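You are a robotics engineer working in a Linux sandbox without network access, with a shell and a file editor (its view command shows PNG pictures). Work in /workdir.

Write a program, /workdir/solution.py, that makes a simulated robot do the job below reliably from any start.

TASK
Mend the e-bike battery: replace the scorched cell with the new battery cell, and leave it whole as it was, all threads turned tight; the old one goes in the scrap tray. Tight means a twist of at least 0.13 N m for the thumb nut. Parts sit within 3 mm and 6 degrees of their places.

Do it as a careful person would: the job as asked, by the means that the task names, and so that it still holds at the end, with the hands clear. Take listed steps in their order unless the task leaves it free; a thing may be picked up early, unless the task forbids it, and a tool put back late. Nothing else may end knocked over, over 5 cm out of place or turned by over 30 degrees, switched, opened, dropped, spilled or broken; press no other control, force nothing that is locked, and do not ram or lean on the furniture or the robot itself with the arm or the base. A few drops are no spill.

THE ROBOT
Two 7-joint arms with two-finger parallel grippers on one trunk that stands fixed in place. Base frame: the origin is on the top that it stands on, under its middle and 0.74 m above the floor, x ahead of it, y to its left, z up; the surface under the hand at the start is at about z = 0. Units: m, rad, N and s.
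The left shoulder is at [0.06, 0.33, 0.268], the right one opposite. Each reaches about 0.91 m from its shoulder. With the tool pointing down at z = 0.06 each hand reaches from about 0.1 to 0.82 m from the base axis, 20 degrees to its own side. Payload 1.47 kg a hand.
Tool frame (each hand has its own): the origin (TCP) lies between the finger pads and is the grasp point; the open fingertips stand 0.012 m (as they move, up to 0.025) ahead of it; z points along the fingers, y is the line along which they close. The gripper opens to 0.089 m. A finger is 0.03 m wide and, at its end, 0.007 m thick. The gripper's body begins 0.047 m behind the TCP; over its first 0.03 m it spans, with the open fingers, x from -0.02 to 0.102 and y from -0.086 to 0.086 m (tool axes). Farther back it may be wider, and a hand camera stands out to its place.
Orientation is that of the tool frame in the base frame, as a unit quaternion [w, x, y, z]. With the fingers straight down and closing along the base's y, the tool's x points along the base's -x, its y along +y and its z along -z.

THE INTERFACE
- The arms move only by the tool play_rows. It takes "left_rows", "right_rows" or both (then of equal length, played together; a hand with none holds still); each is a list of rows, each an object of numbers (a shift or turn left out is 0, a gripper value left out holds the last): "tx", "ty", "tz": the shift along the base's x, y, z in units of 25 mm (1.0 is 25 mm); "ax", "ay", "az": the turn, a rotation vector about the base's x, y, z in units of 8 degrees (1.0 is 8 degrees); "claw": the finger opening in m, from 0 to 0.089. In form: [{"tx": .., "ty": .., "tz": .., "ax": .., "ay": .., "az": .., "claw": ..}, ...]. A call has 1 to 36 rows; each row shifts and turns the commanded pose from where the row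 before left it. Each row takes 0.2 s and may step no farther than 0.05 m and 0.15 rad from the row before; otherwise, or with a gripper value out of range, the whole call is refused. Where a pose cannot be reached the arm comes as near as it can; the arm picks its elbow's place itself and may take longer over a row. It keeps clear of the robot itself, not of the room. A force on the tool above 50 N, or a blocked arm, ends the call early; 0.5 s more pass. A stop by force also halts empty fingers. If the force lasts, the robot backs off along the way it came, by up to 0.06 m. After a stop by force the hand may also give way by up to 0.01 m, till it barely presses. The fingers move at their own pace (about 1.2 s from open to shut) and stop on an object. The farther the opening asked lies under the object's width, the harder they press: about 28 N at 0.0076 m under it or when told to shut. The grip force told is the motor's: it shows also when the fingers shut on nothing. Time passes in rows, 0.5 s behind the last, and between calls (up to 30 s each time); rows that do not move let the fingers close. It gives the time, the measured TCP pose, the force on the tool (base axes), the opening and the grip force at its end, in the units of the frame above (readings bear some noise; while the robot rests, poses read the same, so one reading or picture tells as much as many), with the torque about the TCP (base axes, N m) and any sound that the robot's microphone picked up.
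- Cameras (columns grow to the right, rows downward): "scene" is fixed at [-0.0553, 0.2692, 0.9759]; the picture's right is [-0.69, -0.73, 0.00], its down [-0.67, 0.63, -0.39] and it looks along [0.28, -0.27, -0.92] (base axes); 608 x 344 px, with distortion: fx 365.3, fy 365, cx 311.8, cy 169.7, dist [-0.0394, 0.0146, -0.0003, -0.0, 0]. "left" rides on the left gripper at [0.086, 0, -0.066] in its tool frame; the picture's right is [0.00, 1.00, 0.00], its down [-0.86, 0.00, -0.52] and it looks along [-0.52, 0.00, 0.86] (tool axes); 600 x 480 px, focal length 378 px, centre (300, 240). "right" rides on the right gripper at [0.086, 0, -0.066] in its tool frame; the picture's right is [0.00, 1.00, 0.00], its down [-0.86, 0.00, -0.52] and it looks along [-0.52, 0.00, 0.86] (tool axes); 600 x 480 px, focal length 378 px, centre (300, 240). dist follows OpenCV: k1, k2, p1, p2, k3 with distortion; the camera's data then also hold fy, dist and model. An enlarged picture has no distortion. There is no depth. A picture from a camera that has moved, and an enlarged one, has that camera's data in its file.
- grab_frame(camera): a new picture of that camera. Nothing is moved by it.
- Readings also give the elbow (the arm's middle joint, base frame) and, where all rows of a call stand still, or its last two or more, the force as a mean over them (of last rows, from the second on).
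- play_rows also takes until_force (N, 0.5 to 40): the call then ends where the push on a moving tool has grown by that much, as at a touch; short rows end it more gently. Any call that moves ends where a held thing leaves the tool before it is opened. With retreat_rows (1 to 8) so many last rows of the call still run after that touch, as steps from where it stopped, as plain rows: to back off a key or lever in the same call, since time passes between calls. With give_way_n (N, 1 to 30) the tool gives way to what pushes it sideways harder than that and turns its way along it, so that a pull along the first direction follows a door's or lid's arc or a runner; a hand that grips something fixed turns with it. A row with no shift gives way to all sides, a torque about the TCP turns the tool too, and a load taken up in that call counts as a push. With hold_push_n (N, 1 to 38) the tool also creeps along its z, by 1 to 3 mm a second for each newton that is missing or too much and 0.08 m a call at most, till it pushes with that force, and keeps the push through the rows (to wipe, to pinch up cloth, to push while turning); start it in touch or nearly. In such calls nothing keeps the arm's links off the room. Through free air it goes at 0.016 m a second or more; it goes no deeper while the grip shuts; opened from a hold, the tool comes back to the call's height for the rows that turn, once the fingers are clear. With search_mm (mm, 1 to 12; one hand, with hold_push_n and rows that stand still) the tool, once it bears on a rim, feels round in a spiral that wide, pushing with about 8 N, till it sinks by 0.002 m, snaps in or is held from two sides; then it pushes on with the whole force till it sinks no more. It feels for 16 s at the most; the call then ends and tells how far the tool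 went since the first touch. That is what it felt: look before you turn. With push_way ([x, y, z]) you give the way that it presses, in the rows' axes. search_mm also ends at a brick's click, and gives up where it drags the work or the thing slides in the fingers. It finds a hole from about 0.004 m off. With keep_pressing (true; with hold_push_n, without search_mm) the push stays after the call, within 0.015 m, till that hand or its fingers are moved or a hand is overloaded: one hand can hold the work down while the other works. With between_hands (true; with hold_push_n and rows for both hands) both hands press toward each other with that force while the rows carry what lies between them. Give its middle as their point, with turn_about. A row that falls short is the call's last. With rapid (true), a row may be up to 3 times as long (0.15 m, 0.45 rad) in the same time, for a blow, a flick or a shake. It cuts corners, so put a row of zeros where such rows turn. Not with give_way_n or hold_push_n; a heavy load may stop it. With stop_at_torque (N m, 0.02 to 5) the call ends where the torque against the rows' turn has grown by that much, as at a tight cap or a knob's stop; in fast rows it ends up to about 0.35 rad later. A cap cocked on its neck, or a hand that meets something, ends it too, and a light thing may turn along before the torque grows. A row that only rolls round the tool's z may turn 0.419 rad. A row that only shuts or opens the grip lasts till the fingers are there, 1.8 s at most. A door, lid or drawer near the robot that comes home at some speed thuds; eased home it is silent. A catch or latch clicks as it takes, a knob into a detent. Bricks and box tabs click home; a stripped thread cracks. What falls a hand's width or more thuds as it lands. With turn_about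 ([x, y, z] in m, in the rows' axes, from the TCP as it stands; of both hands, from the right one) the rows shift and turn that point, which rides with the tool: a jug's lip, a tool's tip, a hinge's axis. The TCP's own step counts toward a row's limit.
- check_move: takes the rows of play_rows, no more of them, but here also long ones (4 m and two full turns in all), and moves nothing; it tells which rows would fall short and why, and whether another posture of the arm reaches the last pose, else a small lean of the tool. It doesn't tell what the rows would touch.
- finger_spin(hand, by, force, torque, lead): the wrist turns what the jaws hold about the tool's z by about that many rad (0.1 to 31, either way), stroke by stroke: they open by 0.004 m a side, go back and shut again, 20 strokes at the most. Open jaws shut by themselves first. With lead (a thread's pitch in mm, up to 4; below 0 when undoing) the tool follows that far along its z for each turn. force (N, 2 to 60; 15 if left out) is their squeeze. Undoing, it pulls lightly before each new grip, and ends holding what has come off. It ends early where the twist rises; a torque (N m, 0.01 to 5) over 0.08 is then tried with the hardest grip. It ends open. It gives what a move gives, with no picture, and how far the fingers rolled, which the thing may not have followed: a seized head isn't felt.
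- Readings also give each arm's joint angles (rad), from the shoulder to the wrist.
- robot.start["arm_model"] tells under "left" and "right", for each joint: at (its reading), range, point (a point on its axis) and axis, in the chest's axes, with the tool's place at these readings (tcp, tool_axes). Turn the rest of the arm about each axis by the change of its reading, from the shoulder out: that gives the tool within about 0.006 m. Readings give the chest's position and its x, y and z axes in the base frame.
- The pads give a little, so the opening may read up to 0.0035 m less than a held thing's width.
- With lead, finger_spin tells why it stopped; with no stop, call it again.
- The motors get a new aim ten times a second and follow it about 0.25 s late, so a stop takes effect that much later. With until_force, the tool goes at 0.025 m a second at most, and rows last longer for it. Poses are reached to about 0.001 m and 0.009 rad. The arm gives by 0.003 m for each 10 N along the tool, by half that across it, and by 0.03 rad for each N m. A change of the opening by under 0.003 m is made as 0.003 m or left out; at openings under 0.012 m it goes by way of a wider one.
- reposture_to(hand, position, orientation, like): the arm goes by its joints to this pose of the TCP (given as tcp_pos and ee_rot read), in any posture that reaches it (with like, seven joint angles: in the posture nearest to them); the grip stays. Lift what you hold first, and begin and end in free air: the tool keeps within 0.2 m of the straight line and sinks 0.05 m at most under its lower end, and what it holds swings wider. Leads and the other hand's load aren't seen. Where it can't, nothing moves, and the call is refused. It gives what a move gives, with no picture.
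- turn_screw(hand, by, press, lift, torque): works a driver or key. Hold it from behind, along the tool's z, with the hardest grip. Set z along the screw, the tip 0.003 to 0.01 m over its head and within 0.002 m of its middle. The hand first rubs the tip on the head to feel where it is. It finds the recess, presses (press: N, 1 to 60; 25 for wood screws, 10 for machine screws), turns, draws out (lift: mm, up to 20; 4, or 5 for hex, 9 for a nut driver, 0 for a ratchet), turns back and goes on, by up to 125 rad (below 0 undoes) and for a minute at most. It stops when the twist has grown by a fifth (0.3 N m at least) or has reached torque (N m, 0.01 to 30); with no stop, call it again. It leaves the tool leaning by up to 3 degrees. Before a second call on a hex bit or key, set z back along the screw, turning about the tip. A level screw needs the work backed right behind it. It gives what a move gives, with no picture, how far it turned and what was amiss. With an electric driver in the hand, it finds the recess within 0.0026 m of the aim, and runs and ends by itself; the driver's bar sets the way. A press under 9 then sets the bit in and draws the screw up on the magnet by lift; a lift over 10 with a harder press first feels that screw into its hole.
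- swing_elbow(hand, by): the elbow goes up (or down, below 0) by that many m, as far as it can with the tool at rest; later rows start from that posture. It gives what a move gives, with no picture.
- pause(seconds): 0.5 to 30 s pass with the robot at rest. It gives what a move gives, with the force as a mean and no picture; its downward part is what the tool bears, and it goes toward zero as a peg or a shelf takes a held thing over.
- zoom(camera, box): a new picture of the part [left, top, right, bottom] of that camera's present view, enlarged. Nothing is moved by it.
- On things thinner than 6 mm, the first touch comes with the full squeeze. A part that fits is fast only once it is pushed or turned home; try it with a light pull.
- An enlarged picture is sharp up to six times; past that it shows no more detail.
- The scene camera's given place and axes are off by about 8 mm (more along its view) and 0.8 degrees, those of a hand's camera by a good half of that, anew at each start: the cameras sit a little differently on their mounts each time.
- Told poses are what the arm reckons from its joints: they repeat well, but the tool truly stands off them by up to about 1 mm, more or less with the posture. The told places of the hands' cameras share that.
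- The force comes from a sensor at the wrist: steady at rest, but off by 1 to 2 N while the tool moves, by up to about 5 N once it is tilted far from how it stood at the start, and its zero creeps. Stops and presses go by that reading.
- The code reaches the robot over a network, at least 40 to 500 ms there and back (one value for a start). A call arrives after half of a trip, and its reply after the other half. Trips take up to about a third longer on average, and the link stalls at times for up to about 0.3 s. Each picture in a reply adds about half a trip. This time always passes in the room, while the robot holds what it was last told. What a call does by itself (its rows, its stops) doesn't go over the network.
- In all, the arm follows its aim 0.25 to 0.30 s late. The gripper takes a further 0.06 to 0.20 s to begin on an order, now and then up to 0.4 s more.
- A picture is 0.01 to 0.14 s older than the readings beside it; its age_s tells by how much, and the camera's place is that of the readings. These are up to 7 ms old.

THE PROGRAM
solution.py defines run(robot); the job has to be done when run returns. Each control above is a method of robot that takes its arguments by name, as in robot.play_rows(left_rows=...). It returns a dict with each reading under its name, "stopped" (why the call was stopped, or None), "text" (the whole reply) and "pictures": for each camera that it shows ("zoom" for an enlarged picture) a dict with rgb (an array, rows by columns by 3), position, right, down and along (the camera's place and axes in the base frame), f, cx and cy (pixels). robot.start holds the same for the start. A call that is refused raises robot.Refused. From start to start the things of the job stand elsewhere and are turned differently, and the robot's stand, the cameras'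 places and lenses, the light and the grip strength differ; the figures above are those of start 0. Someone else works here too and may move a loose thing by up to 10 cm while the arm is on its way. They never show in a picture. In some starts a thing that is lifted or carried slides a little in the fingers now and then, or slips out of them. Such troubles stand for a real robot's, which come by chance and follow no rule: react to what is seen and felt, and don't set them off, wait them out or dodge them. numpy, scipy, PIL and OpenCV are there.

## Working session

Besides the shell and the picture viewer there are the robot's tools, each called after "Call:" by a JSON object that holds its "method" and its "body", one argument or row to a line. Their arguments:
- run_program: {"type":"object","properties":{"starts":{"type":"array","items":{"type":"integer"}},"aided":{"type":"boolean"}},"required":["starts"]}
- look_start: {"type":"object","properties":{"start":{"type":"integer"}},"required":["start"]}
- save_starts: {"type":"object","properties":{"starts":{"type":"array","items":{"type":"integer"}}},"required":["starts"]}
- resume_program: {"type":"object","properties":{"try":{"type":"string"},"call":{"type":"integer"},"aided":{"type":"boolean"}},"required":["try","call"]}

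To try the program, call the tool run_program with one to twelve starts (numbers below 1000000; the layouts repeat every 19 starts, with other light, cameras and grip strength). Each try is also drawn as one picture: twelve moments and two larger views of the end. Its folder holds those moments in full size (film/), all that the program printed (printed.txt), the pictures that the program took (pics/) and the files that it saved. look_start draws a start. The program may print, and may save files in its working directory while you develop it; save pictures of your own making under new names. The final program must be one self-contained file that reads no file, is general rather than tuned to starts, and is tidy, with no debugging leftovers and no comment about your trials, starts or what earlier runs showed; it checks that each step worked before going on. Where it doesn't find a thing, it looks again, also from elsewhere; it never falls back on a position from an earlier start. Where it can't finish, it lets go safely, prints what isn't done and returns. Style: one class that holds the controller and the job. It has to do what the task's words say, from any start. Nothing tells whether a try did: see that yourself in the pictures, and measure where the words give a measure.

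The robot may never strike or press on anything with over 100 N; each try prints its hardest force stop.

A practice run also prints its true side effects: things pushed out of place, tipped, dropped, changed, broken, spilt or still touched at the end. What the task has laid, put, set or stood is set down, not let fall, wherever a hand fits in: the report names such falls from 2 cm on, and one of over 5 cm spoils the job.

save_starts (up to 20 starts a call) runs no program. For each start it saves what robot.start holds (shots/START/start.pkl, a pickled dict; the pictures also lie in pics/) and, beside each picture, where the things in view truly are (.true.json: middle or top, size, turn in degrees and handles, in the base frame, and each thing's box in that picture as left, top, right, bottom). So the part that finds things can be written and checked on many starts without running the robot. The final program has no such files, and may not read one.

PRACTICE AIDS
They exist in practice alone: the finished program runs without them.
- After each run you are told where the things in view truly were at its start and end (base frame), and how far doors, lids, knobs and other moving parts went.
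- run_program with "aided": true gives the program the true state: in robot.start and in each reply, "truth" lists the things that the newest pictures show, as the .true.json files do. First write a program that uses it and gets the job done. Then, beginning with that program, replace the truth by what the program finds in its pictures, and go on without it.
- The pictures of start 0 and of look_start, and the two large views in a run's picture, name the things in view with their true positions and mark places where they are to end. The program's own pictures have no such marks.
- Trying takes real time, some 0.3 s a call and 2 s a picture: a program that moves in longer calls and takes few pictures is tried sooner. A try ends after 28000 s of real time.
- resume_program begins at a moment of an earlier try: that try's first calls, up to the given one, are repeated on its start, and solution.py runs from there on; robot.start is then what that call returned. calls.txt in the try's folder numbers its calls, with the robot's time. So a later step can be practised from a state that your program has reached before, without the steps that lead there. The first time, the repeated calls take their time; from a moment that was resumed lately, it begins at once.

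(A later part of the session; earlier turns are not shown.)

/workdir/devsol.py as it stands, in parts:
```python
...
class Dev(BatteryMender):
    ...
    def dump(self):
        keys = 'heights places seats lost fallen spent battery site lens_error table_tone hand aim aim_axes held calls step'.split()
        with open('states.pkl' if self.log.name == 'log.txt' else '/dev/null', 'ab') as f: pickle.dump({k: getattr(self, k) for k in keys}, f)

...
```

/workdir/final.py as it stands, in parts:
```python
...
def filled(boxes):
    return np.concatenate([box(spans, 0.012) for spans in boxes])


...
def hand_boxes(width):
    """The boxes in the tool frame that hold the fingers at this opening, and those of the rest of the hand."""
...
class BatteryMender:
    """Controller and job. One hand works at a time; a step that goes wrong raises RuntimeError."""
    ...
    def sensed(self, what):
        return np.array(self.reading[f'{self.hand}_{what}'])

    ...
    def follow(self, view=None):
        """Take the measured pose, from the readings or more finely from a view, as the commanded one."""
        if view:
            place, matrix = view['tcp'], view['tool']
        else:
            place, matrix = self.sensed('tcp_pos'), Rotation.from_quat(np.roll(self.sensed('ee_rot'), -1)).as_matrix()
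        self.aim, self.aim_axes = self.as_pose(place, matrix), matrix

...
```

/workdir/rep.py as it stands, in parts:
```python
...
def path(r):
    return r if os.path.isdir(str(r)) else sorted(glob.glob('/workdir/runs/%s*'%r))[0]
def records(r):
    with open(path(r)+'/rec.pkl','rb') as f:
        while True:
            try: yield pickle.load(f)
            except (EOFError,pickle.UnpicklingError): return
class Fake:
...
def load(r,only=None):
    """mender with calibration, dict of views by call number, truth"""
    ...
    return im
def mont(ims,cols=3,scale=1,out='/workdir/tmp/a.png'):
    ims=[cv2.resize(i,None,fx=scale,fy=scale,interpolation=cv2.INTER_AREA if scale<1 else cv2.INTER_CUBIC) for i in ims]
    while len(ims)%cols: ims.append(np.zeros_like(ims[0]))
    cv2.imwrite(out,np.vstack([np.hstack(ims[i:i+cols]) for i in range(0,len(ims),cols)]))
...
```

```bash
cd /workdir && cat lg.sh; ./lg.sh 049_start256 380 700 200 | head -150
```

```text
#!/bin/bash
# lg.sh run from to [width]: log without plain moves; runs of check lines are folded
f=$(ls -d /workdir/runs/$1 | head -1)/log.txt
awk -v n=${2:-34} -v m=${3:-99999} '($1>=n && $1<=m) || !($1 ~ /^[0-9]+$/)' $f | grep -v ' play .*J \[[-0-9.,]*\] $' | grep -v '> approach\|> work_with\|  repo \|TRUTH battery cell\|< fit \|comes_off = False\|> let_go\|> find\|< put = True\|< pick = True\|< seat =' | sed 's/  */ /g; s/\[ /[/g; s/ \]/]/g; s/ (right hand)//; s/the force on the tool changed by as much.*/touch/; s/the torque grew by.*/torque/; s/ hand would fall short: row [0-9, ]*(/ /' | awk '/check:/{c++; if(c==1) print; next} {if(c>1) print "   ..." c " checks"; c=0; print} END{if(c>1) print "   ..." c " checks"}' | cut -c1-${4:-200}
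 380 531.4 check: right row 16: the arm would meet the robot's body; short by 0.012 m and 0.0 rad; another posture of the arm reaches the last pose)
   ...29 checks
 411 538.9 < pick = False (11.1s)
 411 538.9 > pick new cell ~ 0.031
 413 548.3 check: right row 14: the arm would meet the robot's body; short by 0.006 m and 0.0 rad; another posture of the arm reaches the last pose)
   ...215 checks
 652 663.5 < pick = False (11.3s)
 654 671.3 < approach = [[0.38 -0.33 0.36 -180. 0.]] 
 656 672.9 < work_with RAISED reposture_to was refused: it found no way there; nothing moved
 656 672.9 < fetch RAISED reposture_to was refused: it found no way there; nothing moved
 656 672.9 < fit_new_cell RAISED reposture_to was refused: it found no way there; nothing moved
 656 672.9 > recover
 658 675.4 > fit_new_cell
 658 675.4 > fetch new cell 0
 661 683.0 > pick new cell ~ 0.042
 663 684.3 check: right row 20: the arm would meet the robot's body; short by 0.009 m and 0.0 rad; another posture of the arm reaches the last pose)
   ...35 checks
Traceback (most recent call last):
 File "solution.py", line 1634, in run
 m.run()
 ~~~~~^^
 File "solution.py", line 1499, in run
 trouble = self.attempt(step)
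 File "solution.py", line 1592, in attempt
 try: return super().attempt(once)
 ~~~~~~~~~~~~~~~^^^^^^
 File "solution.py", line 1483, in attempt
 step()
 ~~~~^^
 File "solution.py", line 1587, in once
 try: step()
 ~~~~^^
 File "solution.py", line 1616, in f
 r = getattr(BatteryMender, name)(self, *a, **k)
 File "solution.py", line 1443, in fit_new_cell
 self.bring(name, lambda: self.seat((self.over_seat(self.battery[3] + flip) for flip in (0, 180)), 0.008))
 ~~~~~~~~~~^^^^^^^^^^^^^^^^^^^^^^^^^^^^^^^^^^^^^^^^^^^^^^^^^^^^^^^^^^^^^^^^^^^^^^^^^^^^^^^^^^^^^^^^^^^^^^^
 File "solution.py", line 1384, in bring
 self.fetch(name, tilt)
 ~~~~~~~~~~^^^^^^^^^^^^
 File "solution.py", line 1616, in f
 r = getattr(BatteryMender, name)(self, *a, **k)
 File "solution.py", line 1178, in fetch
 if self.pick(name, *style):
 ~~~~~~~~~^^^^^^^^^^^^^^
 File "solution.py", line 1616, in f
 r = getattr(BatteryMender, name)(self, *a, **k)
 File "solution.py", line 1139, in pick
 work = self.sight(name, grips)
 File "solution.py", line 1077, in sight
 work = self.approach(self.grip_works(name, grips()), ignore)
 File "solution.py", line 1616, in f
 r = getattr(BatteryMender, name)(self, *a, **k)
 File "solution.py", line 953, in approach
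 verdict = self.reachable(path)
 File "solution.py", line 917, in reachable
 text = self.call('check_move', **{self.hand + '_rows': rows})['text']
 ~~~~~~~~~^^^^^^^^^^^^^^^^^^^^^^^^^^^^^^^^^^^^^^^^^^^^^
 File "solution.py", line 1560, in call
 if self.calls > LIMIT: raise MemoryError('too many calls')
 ^^^^^^^^^^^^^^^^^^^^^^^^^^^^^^^^^^^
MemoryError: too many calls
```

```bash
cd /workdir && ./lg.sh 049_start256 340 420 220 | head -50; sed -n '/^ *65[2-6] /p' runs/049_start256/log.txt | cut -c1-300; cat tmp/c1.py; grep -c . runs/049_start256/calls.txt
```

```text
 340 509.6 check: right row 17: the arm would meet the robot's body; short by 0.009 m and 0.0 rad; another posture of the arm reaches the last pose)
   ...68 checks
 411 538.9 < pick = False (11.1s)
 411 538.9 > pick new cell ~ 0.031
 413 548.3 check: right row 14: the arm would meet the robot's body; short by 0.006 m and 0.0 rad; another posture of the arm reaches the last pose)
   ...8 checks
Traceback (most recent call last):
 File "solution.py", line 1634, in run
 m.run()
 ~~~~~^^
 File "solution.py", line 1499, in run
 trouble = self.attempt(step)
 File "solution.py", line 1592, in attempt
 try: return super().attempt(once)
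 ~~~~~~~~~~~~~~~^^^^^^
 File "solution.py", line 1483, in attempt
 step()
 ~~~~^^
 File "solution.py", line 1587, in once
 try: step()
 ~~~~^^
 File "solution.py", line 1616, in f
 r = getattr(BatteryMender, name)(self, *a, **k)
 File "solution.py", line 1443, in fit_new_cell
 self.bring(name, lambda: self.seat((self.over_seat(self.battery[3] + flip) for flip in (0, 180)), 0.008))
 ~~~~~~~~~~^^^^^^^^^^^^^^^^^^^^^^^^^^^^^^^^^^^^^^^^^^^^^^^^^^^^^^^^^^^^^^^^^^^^^^^^^^^^^^^^^^^^^^^^^^^^^^^
 File "solution.py", line 1384, in bring
 self.fetch(name, tilt)
 ~~~~~~~~~~^^^^^^^^^^^^
 File "solution.py", line 1616, in f
 r = getattr(BatteryMender, name)(self, *a, **k)
 File "solution.py", line 1178, in fetch
 if self.pick(name, *style):
 ~~~~~~~~~^^^^^^^^^^^^^^
 File "solution.py", line 1616, in f
 r = getattr(BatteryMender, name)(self, *a, **k)
 File "solution.py", line 1139, in pick
 work = self.sight(name, grips)
 File "solution.py", line 1077, in sight
 work = self.approach(self.grip_works(name, grips()), ignore)
 File "solution.py", line 1616, in f
 r = getattr(BatteryMender, name)(self, *a, **k)
 File "solution.py", line 953, in approach
 verdict = self.reachable(path)
 File "solution.py", line 917, in reachable
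 text = self.call('check_move', **{self.hand + '_rows': rows})['text']
 ~~~~~~~~~^^^^^^^^^^^^^^^^^^^^^^^^^^^^^^^^^^^^^^^^^^^^^
 File "solution.py", line 1560, in call
 if self.calls > LIMIT: raise MemoryError('too many calls')
 ^^^^^^^^^^^^^^^^^^^^^^^^^^^^^^^^^^^
"""c1.py run from to: poses at which checks failed"""
import sys; sys.path.insert(0,'/workdir')
from rep import *
import re
it=records(sys.argv[1]); S=next(it); m=BatteryMender(Fake(S)); a,b=int(sys.argv[2]),int(sys.argv[3])
for n,(name,arg,rep) in enumerate(it,1):
    if n>b: break
    if isinstance(rep,dict) and 'left_tcp_pos' in rep: m.reading=rep
    if name!='check_move' or n<a: continue
    h='left' if 'left_rows' in arg else 'right'; m.hand=h; m.aim=None; m.follow()
    p,R=m.aim[:3].copy(),m.aim_axes; P=[]
    for r in arg[h+'_rows']:
        if 'tx' in r:
            p=p+.025*np.array([r['tx'],r['ty'],r['tz']]); R=Rotation.from_rotvec(np.radians(8*np.array([r['ax'],r['ay'],r['az']]))).as_matrix()@R
        m.aim=m.as_pose(p,R); P.append(m.aim)
    t=rep['text']; k=re.search(r'\(row (\d+): (.*?); short by ([\d.]+) m and ([\d.]+) rad; (\w+ \w+)',t)
    f=lambda q:'%.3f %.3f %.3f y%4.0f t%3.0f'%tuple(q)
    low=min(P,key=lambda q:q[2])
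    if k: q=P[int(k[1])-1]; print(n,h[0],'goal',f(low),'| bad',f(q),'wr',backed(q,WRIST)[:2].round(2),k[2].replace('the arm would meet ','')[-10:],k[3],k[4],k[5][:2])
    else: print(n,h[0],'goal',f(low),t[:40])
999
```

```bash
cd /workdir && awk '$1>=376 && $1<=655' runs/049_start256/log.txt | grep check: | sed 's/.*check: //; s/row [0-9, ]*/row N/; s/short by.*rad//' | sort | uniq -c | sort -rn | head; python tmp/c1.py 049_start256 376 412 | head -60
```

```text
     35 right hand would fall short: row N(row 13: the arm would meet the robot's body; ; another posture of the arm reaches the last pose)
     33 right hand would fall short: row N(row 15: the arm would meet the robot's body; ; another posture of the arm reaches the last pose)
     30 right hand would fall short: row N(row 17: the arm would meet the robot's body; ; another posture of the arm reaches the last pose)
     24 right hand would fall short: row N(row 16: the arm would meet the robot's body; ; another posture of the arm reaches the last pose)
     24 right hand would fall short: row N(row 14: the arm would meet the robot's body; ; another posture of the arm reaches the last pose)
     21 right hand would fall short: row N(row 18: the arm would meet the robot's body; ; another posture of the arm reaches the last pose)
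     19 right hand would fall short: row N(row 19: the arm would meet the robot's body; ; another posture of the arm reaches the last pose)
     10 right hand would fall short: row N(row 12: the arm would meet the robot's body; ; another posture of the arm reaches the last pose)
      5 right hand would fall short: row N(row 9: the arm would meet the other arm; ; no clear posture reaches the last pose from here)
      5 right hand would fall short: row N(row 11: the arm would meet the other arm; ; no clear posture reaches the last pose from here)
376 r goal 0.151 0.290 0.069 y-263 t-30 | bad 0.153 0.270 0.103 y-263 t-30 wr [0.17 0.14] bot's body 0.006 0.0 an
377 r goal 0.151 0.290 0.069 y-263 t-30 | bad 0.153 0.270 0.103 y-263 t-30 wr [0.17 0.14] bot's body 0.005 0.0 an
378 r goal 0.146 0.288 0.067 y -98 t 45 | bad 0.143 0.260 0.095 y -98 t 45 wr [0.12 0.07] bot's body 0.011 0.0 an
380 r goal 0.147 0.288 0.067 y -98 t 45 | bad 0.143 0.260 0.095 y -98 t 45 wr [0.12 0.07] bot's body 0.012 0.0 an
381 r goal 0.147 0.288 0.067 y -98 t 45 | bad 0.143 0.260 0.095 y -98 t 45 wr [0.12 0.07] bot's body 0.012 0.0 an
382 r goal 0.160 0.309 0.070 y-158 t -0 | bad 0.157 0.233 0.284 y-149 t -0 wr [0.16 0.23]  other arm 0.019 0.035 no
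383 r goal 0.161 0.306 0.070 y-173 t -0 | bad 0.157 0.230 0.264 y-162 t -0 wr [0.16 0.23]  other arm 0.013 0.035 no
384 r goal 0.161 0.303 0.070 y-188 t -0 | bad 0.159 0.269 0.220 y-182 t -0 wr [0.16 0.27]  other arm 0.033 0.105 no
385 r goal 0.160 0.300 0.070 y-203 t -0 | bad 0.157 0.241 0.220 y-190 t -0 wr [0.16 0.24]  other arm 0.005 0.017 no
386 r goal 0.158 0.298 0.070 y-218 t -0 | bad 0.156 0.246 0.220 y-205 t -0 wr [0.16 0.25]  other arm 0.011 0.035 no
387 r goal 0.156 0.295 0.070 y-233 t -0 | bad 0.155 0.250 0.220 y-219 t -0 wr [0.15 0.25]  other arm 0.016 0.07 no
388 r goal 0.151 0.290 0.070 y-263 t-15 | bad 0.152 0.280 0.109 y-263 t-15 wr [0.16 0.21] bot's body 0.005 0.0 an
392 r goal 0.151 0.290 0.070 y-263 t-15 | bad 0.152 0.280 0.108 y-263 t-15 wr [0.16 0.21] bot's body 0.006 0.0 an
393 r goal 0.151 0.290 0.070 y-263 t-15 | bad 0.152 0.280 0.108 y-263 t-15 wr [0.16 0.21] bot's body 0.006 0.0 an
394 r goal 0.151 0.290 0.070 y -83 t 15 | bad 0.152 0.280 0.108 y -83 t 15 wr [0.16 0.21]  other arm 0.017 0.0 no
395 r goal 0.155 0.291 0.070 y -68 t 15 | bad 0.160 0.233 0.244 y -72 t 13 wr [0.18 0.17]  other arm 0.008 0.017 no
396 r goal 0.146 0.287 0.069 y -98 t 30 | bad 0.144 0.267 0.103 y -98 t 30 wr [0.12 0.13] bot's body 0.01 0.0 an
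397 r goal 0.146 0.287 0.069 y -98 t 30 | bad 0.144 0.267 0.103 y -98 t 30 wr [0.12 0.13] bot's body 0.01 0.0 an
398 r goal 0.156 0.288 0.069 y -68 t 30 | bad 0.156 0.288 0.069 y -68 t 30 wr [0.21 0.16] bot's body 0.036 0.0 an
399 r goal 0.156 0.288 0.069 y -68 t 30 | bad 0.156 0.288 0.069 y -68 t 30 wr [0.21 0.16] bot's body 0.035 0.0 an
400 r goal 0.160 0.291 0.069 y -53 t 30 | bad 0.160 0.291 0.069 y -53 t 30 wr [0.24 0.18] bot's body 0.019 0.0 an
401 r goal 0.160 0.291 0.069 y -53 t 30 | bad 0.160 0.291 0.069 y -53 t 30 wr [0.24 0.18] bot's body 0.02 0.0 an
402 r goal 0.163 0.294 0.069 y -38 t 30 | bad 0.163 0.294 0.069 y -38 t 30 wr [0.27 0.21]  other arm 0.017 0.0 an
403 r goal 0.163 0.294 0.069 y -38 t 30 | bad 0.163 0.294 0.069 y -38 t 30 wr [0.27 0.21]  other arm 0.016 0.0 an
404 r goal 0.165 0.298 0.069 y -23 t 30 | bad 0.165 0.298 0.069 y -23 t 30 wr [0.29 0.25]  other arm 0.012 0.0 an
405 r goal 0.165 0.298 0.069 y -23 t 30 | bad 0.165 0.298 0.069 y -23 t 30 wr [0.29 0.25]  other arm 0.014 0.0 an
406 r goal 0.167 0.302 0.069 y  -8 t 30 | bad 0.167 0.302 0.069 y  -8 t 30 wr [0.3  0.28]  other arm 0.011 0.0 an
407 r goal 0.167 0.302 0.069 y  -8 t 30 | bad 0.167 0.302 0.069 y  -8 t 30 wr [0.3  0.28]  other arm 0.011 0.0 an
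408 r goal 0.167 0.307 0.069 y   7 t 30 | bad 0.167 0.307 0.069 y   7 t 30 wr [0.3  0.32]  other arm 0.016 0.0 an
409 r goal 0.167 0.307 0.069 y   7 t 30 | bad 0.167 0.307 0.069 y   7 t 30 wr [0.3  0.32]  other arm 0.015 0.0 an
410 r goal 0.146 0.285 0.067 y -98 t 45 | bad 0.142 0.257 0.095 y -98 t 45 wr [0.12 0.07] bot's body 0.01 0.0 an
411 r goal 0.146 0.285 0.067 y -98 t 45 | bad 0.142 0.257 0.095 y -98 t 45 wr [0.12 0.07] bot's body 0.009 0.0 an
```

```bash
cd /workdir && grep -n 'work_with left' -A6 runs/049_start256/log.txt | cut -c1-260 | head -70; ./lg.sh 049_start256 280 345 220 | head -60
```

```text
5:   2    5.0  > work_with left
6-   3    6.1   repo 0 {'position': [0.38, -0.33, 0.38], 'like': [0.0, -0.5, 0.0, 2.1, 0.0, 1.5, 0.0]} aim [  0.38  -0.33  0.38 -180.   0. ] at [0.3797, -0.33, 0.38] w 0.0888 g 0.0 F [0.0, 0.1, 0.1] J [0.0,-0.5,-0.0,2.1,-0.0,1.6,0.0] 
7-   4    7.5   play 2  aim [0.3742 0.3816 0.36  0.   0.  ] at [0.3741, 0.381, 0.36] w 0.0888 g 0.0 F [0.1, -0.1, 0.3] J [1.1,-0.9,-0.7,2.1,-0.6,1.8,-2.6] 
8-   5   11.4   repo 0 {'position': [0.38, 0.33, 0.38], 'like': [0.0, -0.5, 0.0, 2.1, 0.0, 1.5, 0.0]} aim [0.3742 0.3816 0.36  0.   0.  ] at [0.38, 0.3299, 0.3801] w 0.0888 g 0.0 F [0.0, -0.4, 0.4] J [0.0,-0.5,-0.0,2.1,-0.0,1.6,0.0] 
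9-   6   12.5  play 1  aim [  0.38  0.33  0.38 -180.   0. ] at [0.3798, 0.33, 0.3802] w 0.0888 g 0.0 F [0.0, -0.4, 0.2] J [0.0,-0.5,-0.0,2.1,-0.0,1.6,0.0] 
10-   7   13.7  play 1  aim [  0.38  0.33  0.36 -180.   0. ] at [0.3797, 0.3301, 0.3601] w 0.0888 g 0.1 F [0.0, -0.1, 0.6] J [0.0,-0.5,-0.0,2.2,-0.0,1.5,0.0] 
11-   8   13.7  TRUTH battery cell [0.149, 0.305, 0.035] 153.0 0
--
828: 652  663.5   > work_with left
829- 652  663.5    > approach [[[  0.38  -0.33  0.36 -180.   0. ]]]
830- 654  671.3     play 14  aim [  0.38  -0.33  0.36 -180.   0. ] at [0.3794, -0.3301, 0.3603] w 0.0312 g 0.0 F [-0.7, 0.8, 0.4] J [0.4,-0.6,-0.3,2.1,-0.2,1.5,0.2] 
831- 654  671.3    < approach = [[  0.38  -0.33  0.36 -180.   0. ]] 
832- 655  672.9    repo 0 {'position': [0.38, -0.33, 0.38], 'like': [0.0, -0.5, 0.0, 2.1, 0.0, 1.5, 0.0]} aim [  0.38  -0.33  0.36 -180.   0. ] at [0.3796, -0.3301, 0.3796] w 0.0312 g 0.1 F [-0.8, 0.6, 0.1] J [0.0,-0.5,-0.0,2.1,-0.0,1.6,0.0] 
833- 656  672.9   < work_with RAISED reposture_to was refused: it found no way there; nothing moved
834- 656  672.9  < fetch RAISED reposture_to was refused: it found no way there; nothing moved
 280 469.7 check: right row 12: the arm would meet the robot's body; short by 0.005 m and 0.0 rad; another posture of the arm reaches the last pose)
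   ...62 checks
Traceback (most recent call last):
 File "solution.py", line 1634, in run
 m.run()
 ~~~~~^^
 File "solution.py", line 1499, in run
 trouble = self.attempt(step)
 File "solution.py", line 1592, in attempt
 try: return super().attempt(once)
 ~~~~~~~~~~~~~~~^^^^^^
 File "solution.py", line 1483, in attempt
 step()
 ~~~~^^
 File "solution.py", line 1587, in once
 try: step()
 ~~~~^^
 File "solution.py", line 1616, in f
 r = getattr(BatteryMender, name)(self, *a, **k)
 File "solution.py", line 1443, in fit_new_cell
 self.bring(name, lambda: self.seat((self.over_seat(self.battery[3] + flip) for flip in (0, 180)), 0.008))
 ~~~~~~~~~~^^^^^^^^^^^^^^^^^^^^^^^^^^^^^^^^^^^^^^^^^^^^^^^^^^^^^^^^^^^^^^^^^^^^^^^^^^^^^^^^^^^^^^^^^^^^^^^
 File "solution.py", line 1384, in bring
 self.fetch(name, tilt)
 ~~~~~~~~~~^^^^^^^^^^^^
 File "solution.py", line 1616, in f
 r = getattr(BatteryMender, name)(self, *a, **k)
 File "solution.py", line 1178, in fetch
 if self.pick(name, *style):
 ~~~~~~~~~^^^^^^^^^^^^^^
 File "solution.py", line 1616, in f
 r = getattr(BatteryMender, name)(self, *a, **k)
 File "solution.py", line 1139, in pick
 work = self.sight(name, grips)
 File "solution.py", line 1077, in sight
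 work = self.approach(self.grip_works(name, grips()), ignore)
 File "solution.py", line 1616, in f
 r = getattr(BatteryMender, name)(self, *a, **k)
 File "solution.py", line 953, in approach
 verdict = self.reachable(path)
 File "solution.py", line 917, in reachable
 text = self.call('check_move', **{self.hand + '_rows': rows})['text']
 ~~~~~~~~~^^^^^^^^^^^^^^^^^^^^^^^^^^^^^^^^^^^^^^^^^^^^^
 File "solution.py", line 1560, in call
 if self.calls > LIMIT: raise MemoryError('too many calls')
 ^^^^^^^^^^^^^^^^^^^^^^^^^^^^^^^^^^^
MemoryError: too many calls
```

```bash
cd /workdir && python tmp/c1.py 049_start256 300 376 | head -80; ls runs | grep -E 'start(237|218|9|123|199)$'
```

```text
300 r goal 0.162 0.289 0.067 y -53 t 45 | bad 0.162 0.289 0.067 y -53 t 45 wr [0.28 0.14] bot's body 0.015 0.0 an
301 r goal 0.162 0.289 0.067 y -53 t 45 | bad 0.162 0.289 0.067 y -53 t 45 wr [0.28 0.14] bot's body 0.015 0.0 an
302 r goal 0.165 0.292 0.067 y -38 t 45 | bad 0.165 0.292 0.067 y -38 t 45 wr [0.32 0.17] bot's body 0.004 0.0 an
303 r goal 0.165 0.292 0.067 y -38 t 45 | bad 0.165 0.292 0.067 y -38 t 45 wr [0.32 0.17] bot's body 0.005 0.0 an
306 r goal 0.165 0.292 0.067 y -38 t 45 | bad 0.165 0.292 0.067 y -38 t 45 wr [0.32 0.17] bot's body 0.005 0.0 an
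307 r goal 0.157 0.286 0.067 y-248 t-45 | bad 0.157 0.286 0.067 y-248 t-45 wr [0.23 0.11] bot's body 0.025 0.0 an
308 r goal 0.157 0.286 0.067 y-248 t-45 | bad 0.157 0.286 0.067 y-248 t-45 wr [0.23 0.11] bot's body 0.025 0.0 an
309 r goal 0.151 0.285 0.067 y-263 t-45 | bad 0.151 0.285 0.067 y-263 t-45 wr [0.17 0.1 ] bot's body 0.039 0.0 an
310 r goal 0.151 0.285 0.067 y-263 t-45 | bad 0.151 0.285 0.067 y-263 t-45 wr [0.17 0.1 ] bot's body 0.039 0.0 an
311 r goal 0.151 0.307 0.070 y-143 t-15 | bad 0.166 0.280 0.152 y-140 t-14 wr [0.21 0.32]  other arm 0.032 0.052 no
312 r goal 0.150 0.302 0.070 y-248 t-15 | bad 0.154 0.293 0.108 y-248 t-15 wr [0.18 0.23] bot's body 0.016 0.0 no
313 r goal 0.150 0.302 0.070 y -68 t 15 | bad 0.155 0.224 0.283 y -74 t 13 wr [0.17 0.17]  other arm 0.028 0.017 no
314 r goal 0.151 0.307 0.070 y  37 t 15 | bad 0.168 0.319 0.261 y  37 t 15 wr [0.22 0.36]  stretched 0.03 0.175 no
315 r goal 0.150 0.299 0.069 y -83 t 30 | bad 0.152 0.279 0.103 y -83 t 30 wr [0.17 0.15] bot's body 0.01 0.0 an
316 r goal 0.150 0.299 0.069 y -83 t 30 | bad 0.152 0.279 0.103 y -83 t 30 wr [0.17 0.15] bot's body 0.01 0.0 an
317 r goal 0.151 0.300 0.069 y -68 t 30 | bad 0.159 0.281 0.103 y -68 t 30 wr [0.21 0.16] bot's body 0.005 0.0 an
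318 r goal 0.151 0.300 0.069 y -68 t 30 | bad 0.159 0.281 0.103 y -68 t 30 wr [0.21 0.16] bot's body 0.005 0.0 an
319 r goal 0.150 0.299 0.069 y-263 t-30 | bad 0.152 0.279 0.103 y-263 t-30 wr [0.17 0.15] bot's body 0.01 0.0 an
320 r goal 0.150 0.299 0.069 y-263 t-30 | bad 0.152 0.279 0.103 y-263 t-30 wr [0.17 0.15] bot's body 0.01 0.0 an
321 r goal 0.148 0.297 0.067 y -98 t 45 | bad 0.144 0.269 0.095 y -98 t 45 wr [0.12 0.08] bot's body 0.017 0.0 no
322 r goal 0.150 0.297 0.067 y -83 t 45 | bad 0.153 0.269 0.095 y -83 t 45 wr [0.18 0.08] bot's body 0.009 0.0 an
323 r goal 0.150 0.297 0.067 y -83 t 45 | bad 0.153 0.269 0.095 y -83 t 45 wr [0.18 0.08] bot's body 0.009 0.0 an
324 r goal 0.156 0.300 0.067 y -38 t 45 | bad 0.156 0.300 0.067 y -38 t 45 wr [0.31 0.18] bot's body 0.022 0.0 an
327 r goal 0.156 0.300 0.067 y -38 t 45 | bad 0.156 0.300 0.067 y -38 t 45 wr [0.31 0.18] bot's body 0.023 0.0 an
328 r goal 0.156 0.300 0.067 y -38 t 45 | bad 0.156 0.300 0.067 y -38 t 45 wr [0.31 0.18] bot's body 0.021 0.0 an
329 r goal 0.157 0.302 0.067 y -23 t 45 | bad 0.157 0.302 0.067 y -23 t 45 wr [0.33 0.23] bot's body 0.013 0.0 an
330 r goal 0.157 0.302 0.067 y -23 t 45 | bad 0.157 0.302 0.067 y -23 t 45 wr [0.33 0.23] bot's body 0.012 0.0 an
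331 r goal 0.157 0.304 0.067 y  -8 t 45 | bad 0.157 0.304 0.067 y  -8 t 45 wr [0.35 0.28] bot's body 0.016 0.0 an
332 r goal 0.157 0.304 0.067 y  -8 t 45 | bad 0.157 0.304 0.067 y  -8 t 45 wr [0.35 0.28] bot's body 0.016 0.0 an
333 r goal 0.150 0.297 0.067 y-263 t-45 | bad 0.153 0.269 0.095 y-263 t-45 wr [0.18 0.08] bot's body 0.009 0.0 an
334 r goal 0.150 0.297 0.067 y-263 t-45 | bad 0.153 0.269 0.095 y-263 t-45 wr [0.18 0.08] bot's body 0.009 0.0 an
335 r goal 0.154 0.303 0.070 y-203 t  0 | bad 0.152 0.244 0.220 y-190 t  0 wr [0.15 0.24]  other arm 0.013 0.052 no
336 r goal 0.155 0.310 0.070 y-143 t-15 | bad 0.172 0.323 0.261 y-143 t-15 wr [0.23 0.36]  stretched 0.035 0.052 no
337 r goal 0.157 0.304 0.070 y-188 t-15 | bad 0.157 0.304 0.070 y-188 t-15 wr [0.23 0.29] bot's body 0.021 0.0 an
338 r goal 0.157 0.304 0.070 y-188 t-15 | bad 0.157 0.304 0.070 y-188 t-15 wr [0.23 0.29] bot's body 0.022 0.0 an
339 r goal 0.156 0.302 0.070 y-203 t-15 | bad 0.156 0.302 0.070 y-203 t-15 wr [0.22 0.27] bot's body 0.011 0.0 an
340 r goal 0.156 0.302 0.070 y-203 t-15 | bad 0.156 0.302 0.070 y-203 t-15 wr [0.22 0.27] bot's body 0.009 0.0 an
341 r goal 0.152 0.298 0.070 y-248 t-15 | bad 0.156 0.288 0.109 y-248 t-15 wr [0.18 0.22] bot's body 0.005 0.0 an
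342 r goal 0.152 0.298 0.070 y-248 t-15 | bad 0.156 0.288 0.109 y-248 t-15 wr [0.18 0.22] bot's body 0.005 0.0 an
343 r goal 0.150 0.297 0.070 y-263 t-15 | bad 0.151 0.287 0.109 y-263 t-15 wr [0.16 0.22] bot's body 0.029 0.0 no
344 r goal 0.150 0.297 0.070 y -83 t 15 | bad 0.151 0.287 0.109 y -83 t 15 wr [0.16 0.22]  other arm 0.039 0.0 no
345 r goal 0.152 0.298 0.070 y -68 t 15 | bad 0.158 0.239 0.244 y -72 t 14 wr [0.18 0.18]  other arm 0.02 0.035 no
346 r goal 0.155 0.310 0.070 y  37 t 15 | bad 0.169 0.283 0.152 y  24 t 14 wr [0.23 0.31]  other arm 0.004 0.017 no
347 r goal 0.150 0.294 0.069 y -83 t 30 | bad 0.153 0.274 0.103 y -83 t 30 wr [0.17 0.14] bot's body 0.007 0.0 an
348 r goal 0.150 0.294 0.069 y -83 t 30 | bad 0.153 0.274 0.103 y -83 t 30 wr [0.17 0.14] bot's body 0.007 0.0 an
349 r goal 0.153 0.295 0.069 y -68 t 30 | bad 0.153 0.295 0.069 y -68 t 30 wr [0.2  0.17] bot's body 0.04 0.0 an
350 r goal 0.153 0.295 0.069 y -68 t 30 | bad 0.153 0.295 0.069 y -68 t 30 wr [0.2  0.17] bot's body 0.042 0.0 an
351 r goal 0.156 0.296 0.069 y -53 t 30 | bad 0.156 0.296 0.069 y -53 t 30 wr [0.24 0.19] bot's body 0.035 0.0 an
352 r goal 0.156 0.296 0.069 y -53 t 30 | bad 0.156 0.296 0.069 y -53 t 30 wr [0.24 0.19] bot's body 0.034 0.0 an
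353 r goal 0.150 0.294 0.069 y-263 t-30 | bad 0.153 0.274 0.103 y-263 t-30 wr [0.17 0.14] bot's body 0.007 0.0 an
354 r goal 0.150 0.294 0.069 y-263 t-30 | bad 0.153 0.274 0.103 y-263 t-30 wr [0.17 0.14] bot's body 0.007 0.0 an
355 r goal 0.147 0.292 0.067 y -98 t 45 | bad 0.143 0.264 0.095 y -98 t 45 wr [0.12 0.07] bot's body 0.014 0.0 an
356 r goal 0.147 0.292 0.067 y -98 t 45 | bad 0.143 0.264 0.095 y -98 t 45 wr [0.12 0.07] bot's body 0.014 0.0 an
357 r goal 0.161 0.300 0.067 y -23 t 45 | bad 0.161 0.300 0.067 y -23 t 45 wr [0.34 0.23] bot's body 0.005 0.0 an
358 r goal 0.161 0.300 0.067 y -23 t 45 | bad 0.161 0.300 0.067 y -23 t 45 wr [0.34 0.23] bot's body 0.006 0.0 an
359 r goal 0.157 0.309 0.070 y-158 t  0 | bad 0.154 0.232 0.284 y-149 t  0 wr [0.15 0.23]  other arm 0.02 0.035 no
360 r goal 0.158 0.306 0.070 y-173 t  0 | bad 0.155 0.230 0.264 y-162 t  0 wr [0.15 0.23]  other arm 0.015 0.035 no
361 r goal 0.158 0.304 0.070 y-188 t  0 | bad 0.158 0.304 0.220 y-188 t  0 wr [0.16 0.3 ]  other arm 0.025 0.175 no
362 r goal 0.157 0.302 0.070 y-203 t  0 | bad 0.155 0.243 0.220 y-190 t  0 wr [0.15 0.24]  other arm 0.011 0.035 no
363 r goal 0.156 0.300 0.070 y-218 t  0 | bad 0.154 0.248 0.220 y-205 t  0 wr [0.15 0.25]  other arm 0.015 0.07 no
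364 r goal 0.150 0.293 0.070 y-263 t-15 | bad 0.152 0.283 0.109 y-263 t-15 wr [0.16 0.21] bot's body 0.01 0.0 an
365 r goal 0.150 0.293 0.070 y-263 t-15 | bad 0.152 0.283 0.109 y-263 t-15 wr [0.16 0.21] bot's body 0.012 0.0 no
366 r goal 0.150 0.293 0.070 y -83 t 15 | bad 0.152 0.283 0.109 y -83 t 15 wr [0.16 0.21]  other arm 0.031 0.0 no
367 r goal 0.153 0.294 0.070 y -68 t 15 | bad 0.159 0.236 0.244 y -72 t 14 wr [0.18 0.18]  other arm 0.012 0.017 no
368 r goal 0.147 0.290 0.069 y -98 t 30 | bad 0.144 0.271 0.103 y -98 t 30 wr [0.13 0.14] bot's body 0.012 0.0 an
369 r goal 0.147 0.290 0.069 y -98 t 30 | bad 0.144 0.271 0.103 y -98 t 30 wr [0.13 0.14] bot's body 0.011 0.0 an
370 r goal 0.151 0.290 0.069 y -83 t 30 | bad 0.153 0.270 0.103 y -83 t 30 wr [0.17 0.14] bot's body 0.005 0.0 an
371 r goal 0.151 0.290 0.069 y -83 t 30 | bad 0.153 0.270 0.103 y -83 t 30 wr [0.17 0.14] bot's body 0.005 0.0 an
372 r goal 0.155 0.291 0.069 y -68 t 30 | bad 0.155 0.291 0.069 y -68 t 30 wr [0.21 0.17] bot's body 0.04 0.0 an
373 r goal 0.155 0.291 0.069 y -68 t 30 | bad 0.155 0.291 0.069 y -68 t 30 wr [0.21 0.17] bot's body 0.04 0.0 an
374 r goal 0.158 0.293 0.069 y -53 t 30 | bad 0.158 0.293 0.069 y -53 t 30 wr [0.24 0.19] bot's body 0.026 0.0 an
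375 r goal 0.158 0.293 0.069 y -53 t 30 | bad 0.158 0.293 0.069 y -53 t 30 wr [0.24 0.19] bot's body 0.026 0.0 an
376 r goal 0.151 0.290 0.069 y-263 t-30 | bad 0.153 0.270 0.103 y-263 t-30 wr [0.17 0.14] bot's body 0.006 0.0 an
016_start9
017_start9
018_start9
024_start9
032_start199
033_start199
034_start199
039_start199
040_start199
041_start199
042_start218
043_start237
044_start237
```

```bash
cd /workdir && for f in runs/04[0-9]_*/log.txt; do n=$(grep -c 'work_with left' $f); r=$(grep -c 'work_with RAISED' $f); if [ $n -gt 1 ]; then echo $f $n $r; fi; done; python - <<'E'
import sys; sys.path.insert(0,'/workdir')
from rep import *
it=records('049_start256'); S=next(it)
for n,(name,arg,rep) in enumerate(it,1):
    if name=='reposture_to' and arg['hand']=='left':
        print(n,arg, rep if isinstance(rep,str) else (rep['left_joint angles'],rep['left_tcp_pos'],rep['left_elbow']))
    if n in (655,): print(rep['left_joint angles'], rep['left_tcp_pos'], rep['right_elbow'])
print(S['arm_model']['left'])
E
```

```text
runs/040_start199/log.txt 8 0
runs/042_start210/log.txt 7 0
runs/042_start212/log.txt 19 0
runs/042_start213/log.txt 9 0
runs/042_start215/log.txt 17 0
runs/042_start218/log.txt 14 1
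runs/042_start220/log.txt 16 0
runs/043_start232/log.txt 5 0
runs/043_start234/log.txt 7 0
runs/045_start234/log.txt 4 0
runs/045_start235/log.txt 13 0
runs/045_start238/log.txt 7 0
runs/045_start241/log.txt 26 0
runs/046_start244/log.txt 10 0
runs/046_start247/log.txt 2 0
runs/046_start250/log.txt 7 0
runs/046_start251/log.txt 7 0
runs/046_start253/log.txt 4 0
runs/049_start256/log.txt 2 1
runs/049_start272/log.txt 4 0
5 {'hand': 'left', 'position': [0.38, 0.33, 0.38], 'like': [0.0, -0.5, 0.0, 2.1, 0.0, 1.5, 0.0], 'orientation': [0.0, 1.0, 6.123233995736766e-17, -0.0]} ([0.009, -0.515, -0.003, 2.084, -0.005, 1.573, 0.005], [0.38, 0.3299, 0.3801], [-0.0381, 0.331, 0.5491])
17 {'hand': 'left', 'position': [0.38, 0.33, 0.38], 'like': [0.0, -0.5, 0.0, 2.1, 0.0, 1.5, 0.0], 'orientation': [0.0, 1.0, 6.123233995736766e-17, -0.0]} ([-0.005, -0.518, 0.003, 2.087, 0.002, 1.571, -0.002], [0.3792, 0.3306, 0.3798], [-0.04, 0.3289, 0.5491])
18 {'hand': 'left', 'position': [0.408, 0.457, 0.56], 'like': [1.75, -0.1, -2.1, 0.9, 0.0, 2.25, 0.0], 'orientation': [0.0, 0.9848077530122081, 0.17364817766693044, -0.0]} ([1.499, 0.094, -1.988, 1.056, 0.106, 2.124, -0.084], [0.4085, 0.4572, 0.5595], [0.108, 0.3271, 0.5622])
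[1.482, 0.098, -1.976, 1.056, 0.11, 2.124, -0.087] [0.4085, 0.4572, 0.5596] [-0.0391, -0.3311, 0.5491]
656 {'hand': 'left', 'position': [0.38, 0.33, 0.38], 'like': [0.0, -0.5, 0.0, 2.1, 0.0, 1.5, 0.0], 'orientation': [0.0, 1.0, 6.123233995736766e-17, -0.0]} it found no way there; nothing moved
659 {'hand': 'left', 'position': [0.38, 0.33, 0.38], 'like': [0.0, -0.5, 0.0, 2.1, 0.0, 1.5, 0.0], 'orientation': [0.0, 1.0, 6.123233995736766e-17, -0.0]} ([0.0, -0.515, 0.0, 2.086, -0.002, 1.571, -0.002], [0.38, 0.3305, 0.3797], [-0.039, 0.3299, 0.5489])
660 {'hand': 'left', 'position': [0.408, 0.457, 0.56], 'like': [1.75, -0.1, -2.1, 0.9, 0.0, 2.25, 0.0], 'orientation': [0.0, 0.9848077530122081, 0.17364817766693044, -0.0]} ([1.485, 0.115, -2.0, 1.065, 0.122, 2.117, -0.103], [0.4081, 0.4575, 0.5597], [0.1088, 0.3221, 0.562])
{'at': [1.1027, -0.98821, -0.81228, 2.29232, -0.6531, 1.63869, -2.61642], 'range': [[-3.05433, 3.05433], [-2.02458, 2.05949], [-3.05433, 3.05433], [-0.05236, 3.15905], [-3.05433, 3.05433], [-1.65806, 3.10669], [-3.05433, 3.05433]], 'point': [[0.06, 0.33, 0.0], [0.06, 0.33, 0.0], [-0.0504, 0.5483, 0.1612], [-0.0074, 0.5478, 0.1914], [0.3083, 0.4194, 0.276], [0.3083, 0.4194, 0.276], [0.374, 0.3814, 0.179]], 'axis': [[0.0, 0.0, -1.0], [0.8924, 0.4512, 0.0], [0.3768, -0.7452, -0.5502], [0.4337, 0.6667, -0.6061], [-0.8634, 0.5, -0.0678], [0.5011, 0.8654, 0.0002], [0.0, -0.0002, 1.0]], 'slides': [False, False, False, False, False, False, False], 'tcp': [0.374, 0.3814, 0.0292], 'tool_axes': [[-1.0, -0.0002, 0.0], [-0.0002, 1.0, 0.0002], [0.0, 0.0002, -1.0]]}
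```

```bash
cd /workdir && cat tmp/st.py; grep -n 'fit_new_cell' runs/049_start256/log.txt | head -3; python tmp/st.py 049_start256:260
```

```text
"""st.py run call: state at a call, map to tmp/a.png"""
import sys; sys.path.insert(0,'/workdir')
from rep import *
def state(run,call):
    st=None
    with open(path(run)+'/states.pkl','rb') as f:
        while True:
            try: s=pickle.load(f)
            except EOFError: break
            if s['calls']<=call: st=s
    return st
def mender(run,call):
    m=BatteryMender(Fake(next(records(run)))); m.__dict__.update(state(run,call)); return m
if __name__=='__main__':
    ims=[]
    for a in sys.argv[1:]:
        r,c=a.split(':'); m=mender(r,int(c)); print(a,m.calls,{k:v.round(3).tolist() for k,v in m.places.items() if k not in FIXTURES})
        im=cv2.applyColorMap((np.clip(m.ground((),0)/0.3,0,1)**.5*255).astype(np.uint8),cv2.COLORMAP_JET)
        im[map_cells(m.aim[:2])]=255
        ims.append(cv2.resize(im[::-1,::-1],None,fx=2,fy=2,interpolation=cv2.INTER_NEAREST))
    mont(ims,2)
356: 190  443.6 > fit_new_cell
835: 656  672.9 < fit_new_cell RAISED reposture_to was refused: it found no way there; nothing moved
839: 658  675.4 > fit_new_cell
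049_start256:260 190 {'tray': [0.142, -0.111, 0.013, -57.803, 0.0], 'new cell': [0.149, 0.305, 0.035, -180.0, 0.0], 'cover': [0.369, -0.257, 0.046, -60.476, 0.0], 'first nut': [0.611, -0.32, 0.006, -180.0, 0.0], 'second nut': [0.194, 0.034, 0.006, 0.0, 0.0], 'bar': [0.16, 0.12, 0.004, -104.713, 0.0], 'old cell': [0.14, -0.114, 0.04, -180.0, 0.0]}
```

```bash
cd /workdir && cat rep.py | head -60; cat > tmp/k5.py <<'E'
"""nearest hull point to either post, in checks that passed / failed"""
import sys,glob,os; sys.path.insert(0,'/workdir')
from rep import *
import re
out=[]
for run in sys.argv[1:]:
    it=records(run); S=next(it); m=BatteryMender(Fake(S))
    for n,(name,arg,rep) in enumerate(it,1):
        if isinstance(rep,dict) and 'left_tcp_pos' in rep: m.reading=rep
        if name!='check_move' or isinstance(rep,str): continue
        h='left' if 'left_rows' in arg else 'right'; m.hand=h; m.aim=None; m.follow()
        p,R=m.aim[:3].copy(),m.aim_axes; P=[]
        for r in arg[h+'_rows']:
            if 'tx' in r:
                p=p+.025*np.array([r['tx'],r['ty'],r['tz']]); R=Rotation.from_rotvec(np.radians(8*np.array([r['ax'],r['ay'],r['az']]))).as_matrix()@R
            P.append((p,R))
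        t=rep['text']; k=re.search(r'\(row (\d+): (.*?); short by ([\d.]+) m and ([\d.]+) rad; (\w+ \w+)',t)
        w=float(m.sensed('grip_width')); F,B=[filled(b) for b in hand_boxes(w)]
        if k: P=[P[int(k[1])-1]]
        for pn,post in (*m.posts.items(),('pole',np.zeros(2))):
            best=[9,0,9,0]
            for p,R in P:
                if np.linalg.norm(p[:2]-post)>0.3: continue
                for j,H in enumerate((F,B)):
                    q=H@R.T+p; d=np.linalg.norm(q[:,:2]-post,axis=1); i=d.argmin()
                    if d[i]<best[2*j]: best[2*j:2*j+2]=d[i],q[i,2]
            if min(best[0],best[2])<0.16: out.append((run,n,h,pn,k[2][-10:] if k else 'ok',w,*best))
pickle.dump(out,open('tmp/k5.pkl','wb'))
E
time python tmp/k5.py 049_start256 043_start237 044_start237 042_start218 041_start199 040_start199 049_start262 049_start266 049_start261 046_start244 046_start247 046_start250 046_start251 045_start241
python - <<'E'
import pickle,numpy as np, matplotlib; matplotlib.use('Agg')
import matplotlib.pyplot as plt
o=pickle.load(open('/workdir/tmp/k5.pkl','rb')); print(len(o))
fig,ax=plt.subplots(2,3,figsize=(15,9))
for i,(lab,sel) in enumerate((('other',lambda r:r[2]!=r[3]!='pole'),('own',lambda r:r[2]==r[3]),('pole',lambda r:r[3]=='pole'))):
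    for why,c in (("bot's body",'r'),(' other arm','m'),('ok','g')):
        a=np.array([r[6:] for r in o if sel(r) and r[4][-10:]==why[-10:]])
        if len(a):
            ax[0,i].scatter(a[:,0],a[:,2],c=c,s=10); ax[1,i].scatter(a[:,2],a[:,3],c=c,s=10)
    ax[0,i].set_title(lab+' finger d vs body d'); ax[1,i].set_title('body d vs z'); ax[0,i].set_xlim(0.03,.2); ax[0,i].set_ylim(0.03,.2); ax[1,i].set_xlim(.03,.2)
plt.tight_layout(); plt.savefig('/workdir/tmp/a.png',dpi=70)
E
```

```text
"""offline access to recorded runs"""
import sys,pickle,glob,os; sys.path.insert(0,'/workdir')
import numpy as np, cv2
from devsol import *
def path(r):
    return r if os.path.isdir(str(r)) else sorted(glob.glob('/workdir/runs/%s*'%r))[0]
def records(r):
    with open(path(r)+'/rec.pkl','rb') as f:
        while True:
            try: yield pickle.load(f)
            except (EOFError,pickle.UnpicklingError): return
class Fake:
    Refused=ValueError
    def __init__(s,start): s.start=start
def load(r,only=None):
    """mender with calibration, dict of views by call number, truth"""
    it=records(r); S=next(it); m=BatteryMender(Fake(S)); m.carve=lambda v:None
    V={}; shots=[m.snapshot(h,S['pictures'][h]) for h in LENS_PLACE]; n0={'left':0,'right':0}
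    for n,(name,a,rep) in enumerate(it,1):
        if isinstance(rep,str): continue
        if 'left_tcp_pos' in rep: m.reading=rep
        if name=='grab_frame':
            h=a['camera']; survey=n0[h]<len(LOOKOUTS[h]); n0[h]+=1
            if survey or only is None or n in only:
                v=m.snapshot(h,rep['pictures'][h]); v['n']=n; v['truth']={t['name']:t for t in rep.get('truth',[])}; V[n]=v
                if survey: shots.append(v)
    for h in LENS_PLACE: m.calibrate([s for s in shots if s['hand']==h])
    for v in list(V.values())+shots[:2]: m.develop(v)
    m.shots=shots
    return m,V
def draw(m,v,items=(),colour=None,gain=1):
    im=v['rgb'][...,::-1].copy() if colour is None else cv2.cvtColor((m.mask(v,colour)*255).astype(np.uint8),cv2.COLOR_GRAY2BGR)
    for name,at in items:
        for corners,sign in m.outlines(name):
            cv2.polylines(im,[(cv2.convexHull(m.project(v,placed(corners,at)).astype(np.float32))*16).clip(-1e6,1e6).astype(np.int32)],True,(0,0,255),1,cv2.LINE_AA,4)
    cv2.putText(im,str(v.get('n','')),(5,20),0,0.6,(0,255,255),2)
    return im
def mont(ims,cols=3,scale=1,out='/workdir/tmp/a.png'):
    ims=[cv2.resize(i,None,fx=scale,fy=scale,interpolation=cv2.INTER_AREA if scale<1 else cv2.INTER_CUBIC) for i in ims]
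    while len(ims)%cols: ims.append(np.zeros_like(ims[0]))
    cv2.imwrite(out,np.vstack([np.hstack(ims[i:i+cols]) for i in range(0,len(ims),cols)]))
class Stop(BaseException): pass
class Replay:
    """answers calls from a recording; check_move is answered by a stub when the order differs"""
    Refused=ValueError
    def __init__(s,r,upto=10**9):
        s.it=records(r); s.start=next(s.it); s.n=0; s.upto=upto; s.pending=None
    def __getattr__(s,name):
        def f(**a):
            while True:
                rec=s.pending or next(s.it,None); s.pending=None
                if rec is None or s.n>=s.upto: raise Stop()
                if name=='check_move' and rec[0]!=name: s.pending=rec; return {'text':'every row is in reach'}
                s.n+=1
                if rec[0]=='check_move' and name!='check_move': continue
                if rec[0]!=name: print('diverged at',s.n,rec[0],name); raise Stop()
                if isinstance(rec[2],str): raise ValueError(rec[2])
                return rec[2]
        return f
def replay(r,upto=10**9):
real	0m4.718s
user	0m4.266s
sys	0m0.498s
Traceback (most recent call last):
  File "<stdin>", line 1, in <module>
ModuleNotFoundError: No module named 'matplotlib'
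```

```bash
cd /workdir && python - <<'E'
import pickle,numpy as np
o=pickle.load(open('/workdir/tmp/k5.pkl','rb')); print(len(o))
bins=np.arange(0.04,0.165,0.005)
for lab,sel in (('other',lambda r:r[2]!=r[3]!='pole'),('own',lambda r:r[2]==r[3]),('pole',lambda r:r[3]=='pole')):
    print(lab, (bins*1000).round().astype(int)[:-1])
    for why in ("bot's body",' other arm','ok'):
        a=np.array([r[6:] for r in o if sel(r) and r[4][-10:]==why[-10:]])
        if len(a):
            print('  %10s finger'%why,np.histogram(a[:,0],bins)[0]); print('  %10s body  '%why,np.histogram(a[:,2],bins)[0])
E
grep -n 'new cell' runs/044_start237/log.txt | head -8 | cut -c1-250; python tmp/c1.py 044_start237 180 300 | tail -12
```

```text
1878
other [ 40  45  50  55  60  65  70  75  80  85  90  95 100 105 110 115 120 125
 130 135 140 145 150 155]
  bot's body finger [  0   0   2  83 180 195 290 111   3   0   0   0   0   0   0   0   0   0
   0   0   0   0   0   0]
  bot's body body   [ 12   0  39 102 191 210 101  46  41  48  46  22   0   0   0   0   0   0
   0   0   0   0   0   0]
   other arm finger [ 0  0  3  6  4  9 12 19 19  7  4  2  6 11  3  0  0  0  3  0  0  9  0  0]
   other arm body   [18  4 15 14 14 18  6 10  1  0  2  0  0  0  0  0  0  0  0  0  0  0  0  0]
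          ok finger [ 0  0  0  0  0  0  5  4  6  3  6  6  5  1  0  0  6  3  1  2  3  3 10  5]
          ok body   [ 0  0  0  0  3 12  4  6 13  3 11  4  0  3  0 15  7  7  1  0 17 23 13  7]
own [ 40  45  50  55  60  65  70  75  80  85  90  95 100 105 110 115 120 125
 130 135 140 145 150 155]
          ok finger [0 0 0 0 0 1 1 0 0 0 3 0 0 0 0 0 0 2 1 4 5 4 1 0]
          ok body   [ 0  0  0  0  0  1  4  0  0  0  0  0  0  0  0  2  1  0  7  2  7 10  3  5]
pole [ 40  45  50  55  60  65  70  75  80  85  90  95 100 105 110 115 120 125
 130 135 140 145 150 155]
  bot's body finger [0 0 0 0 0 0 0 0 0 0 0 0 0 0 0 0 0 0 0 0 0 0 0 0]
  bot's body body   [ 0  0  0  0  0  0  0  0  0  8 17  0  0  0  0  0  0  0  0  0  0  0  0  0]
   other arm finger [0 0 0 0 0 0 0 0 0 0 0 0 0 0 0 0 0 0 0 0 1 1 0 0]
   other arm body   [0 0 0 0 0 0 0 0 0 0 0 0 0 0 0 0 0 0 0 0 1 0 0 0]
          ok finger [ 0  1  0  0  2  0  6 30 12 12  5  5  6 10  4  5  7  6  5  5  2  9  8 14]
          ok body   [ 2  1  0  0  0  0  2 26 17  6  4  1 11  6  6  9 11 10  3  9  2  0  3  6]
57:  45   55.8   < fit new cell <14 views> [  0.148  0.306  0.035 -180.    0.  ] = [[  0.1453  0.3062  0.035 -180.    0.  ], 0.7067] 
58:  45   55.8   < fit new cell <14 views> [  0.56  -0.022  0.035 -180.    0.  ] = [[  0.6372  -0.0928  0.035 -180.    0.  ], 0] 
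59:  45   55.8   < fit new cell <14 views> [  0.416  -0.498  0.035 -180.    0.  ] = [[  0.416  -0.498  0.035 -180.    0.  ], 0] 
60:  45   55.8   < fit new cell <14 views> [  0.332  -0.494  0.035 -180.    0.  ] = [[  0.332  -0.494  0.035 -180.    0.  ], 0] 
61:  45   55.8   < fit new cell <14 views> [  0.46  -0.502  0.035 -180.    0.  ] = [[  0.46  -0.502  0.035 -180.    0.  ], 0] 
62:  45   55.8   < fit new cell <14 views> [ 0.56  -0.026  0.0105 -16.   -90.  ] = [[ 0.5605 -0.0359  0.0105 -4.5685 -90.  ], 0.03148] 
63:  45   55.8   < fit new cell <14 views> [ 0.132  0.306  0.0105 -4.   -90.  ] = [[ 0.1188  0.3051  0.0105  2.8016 -90.  ], 0.4141] 
64:  45   55.8   < fit new cell <14 views> [  0.092   0.33   0.0105 -240.   -90.  ] = [[  0.0877  0.3262  0.0105 -238.0759 -90.  ], 0.0558] 
252 r goal 0.159 0.312 0.070 y-158 t-15 | bad 0.168 0.316 0.108 y-158 t-15 wr [0.23 0.34] bot's body 0.005 0.0 an
253 r goal 0.159 0.312 0.070 y-158 t-15 | bad 0.168 0.316 0.108 y-158 t-15 wr [0.23 0.34] bot's body 0.005 0.0 an
254 r goal 0.160 0.308 0.070 y-173 t-15 | bad 0.160 0.308 0.070 y-173 t-15 wr [0.23 0.32] bot's body 0.021 0.0 an
255 r goal 0.160 0.308 0.070 y-173 t-15 | bad 0.160 0.308 0.070 y-173 t-15 wr [0.23 0.32] bot's body 0.017 0.0 an
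256 r goal 0.157 0.297 0.070 y-218 t-15 every row is in reach
259 r goal 0.156 0.296 0.069 y-218 t-15 every row is in reach
267 r goal 0.167 0.288 0.126 y-218 t-15 every row is in reach
269 r goal 0.236 -0.086 0.069 y -75 t-15 every row is in reach
276 r goal 0.241 -0.102 0.070 y-264 t -0 every row is in reach
279 r goal 0.240 -0.100 0.070 y-264 t -0 every row is in reach
289 r goal 0.275 0.143 0.077 y -90 t  0 every row is in reach
299 r goal 0.272 0.143 0.159 y -90 t  0 every row is in reach
```

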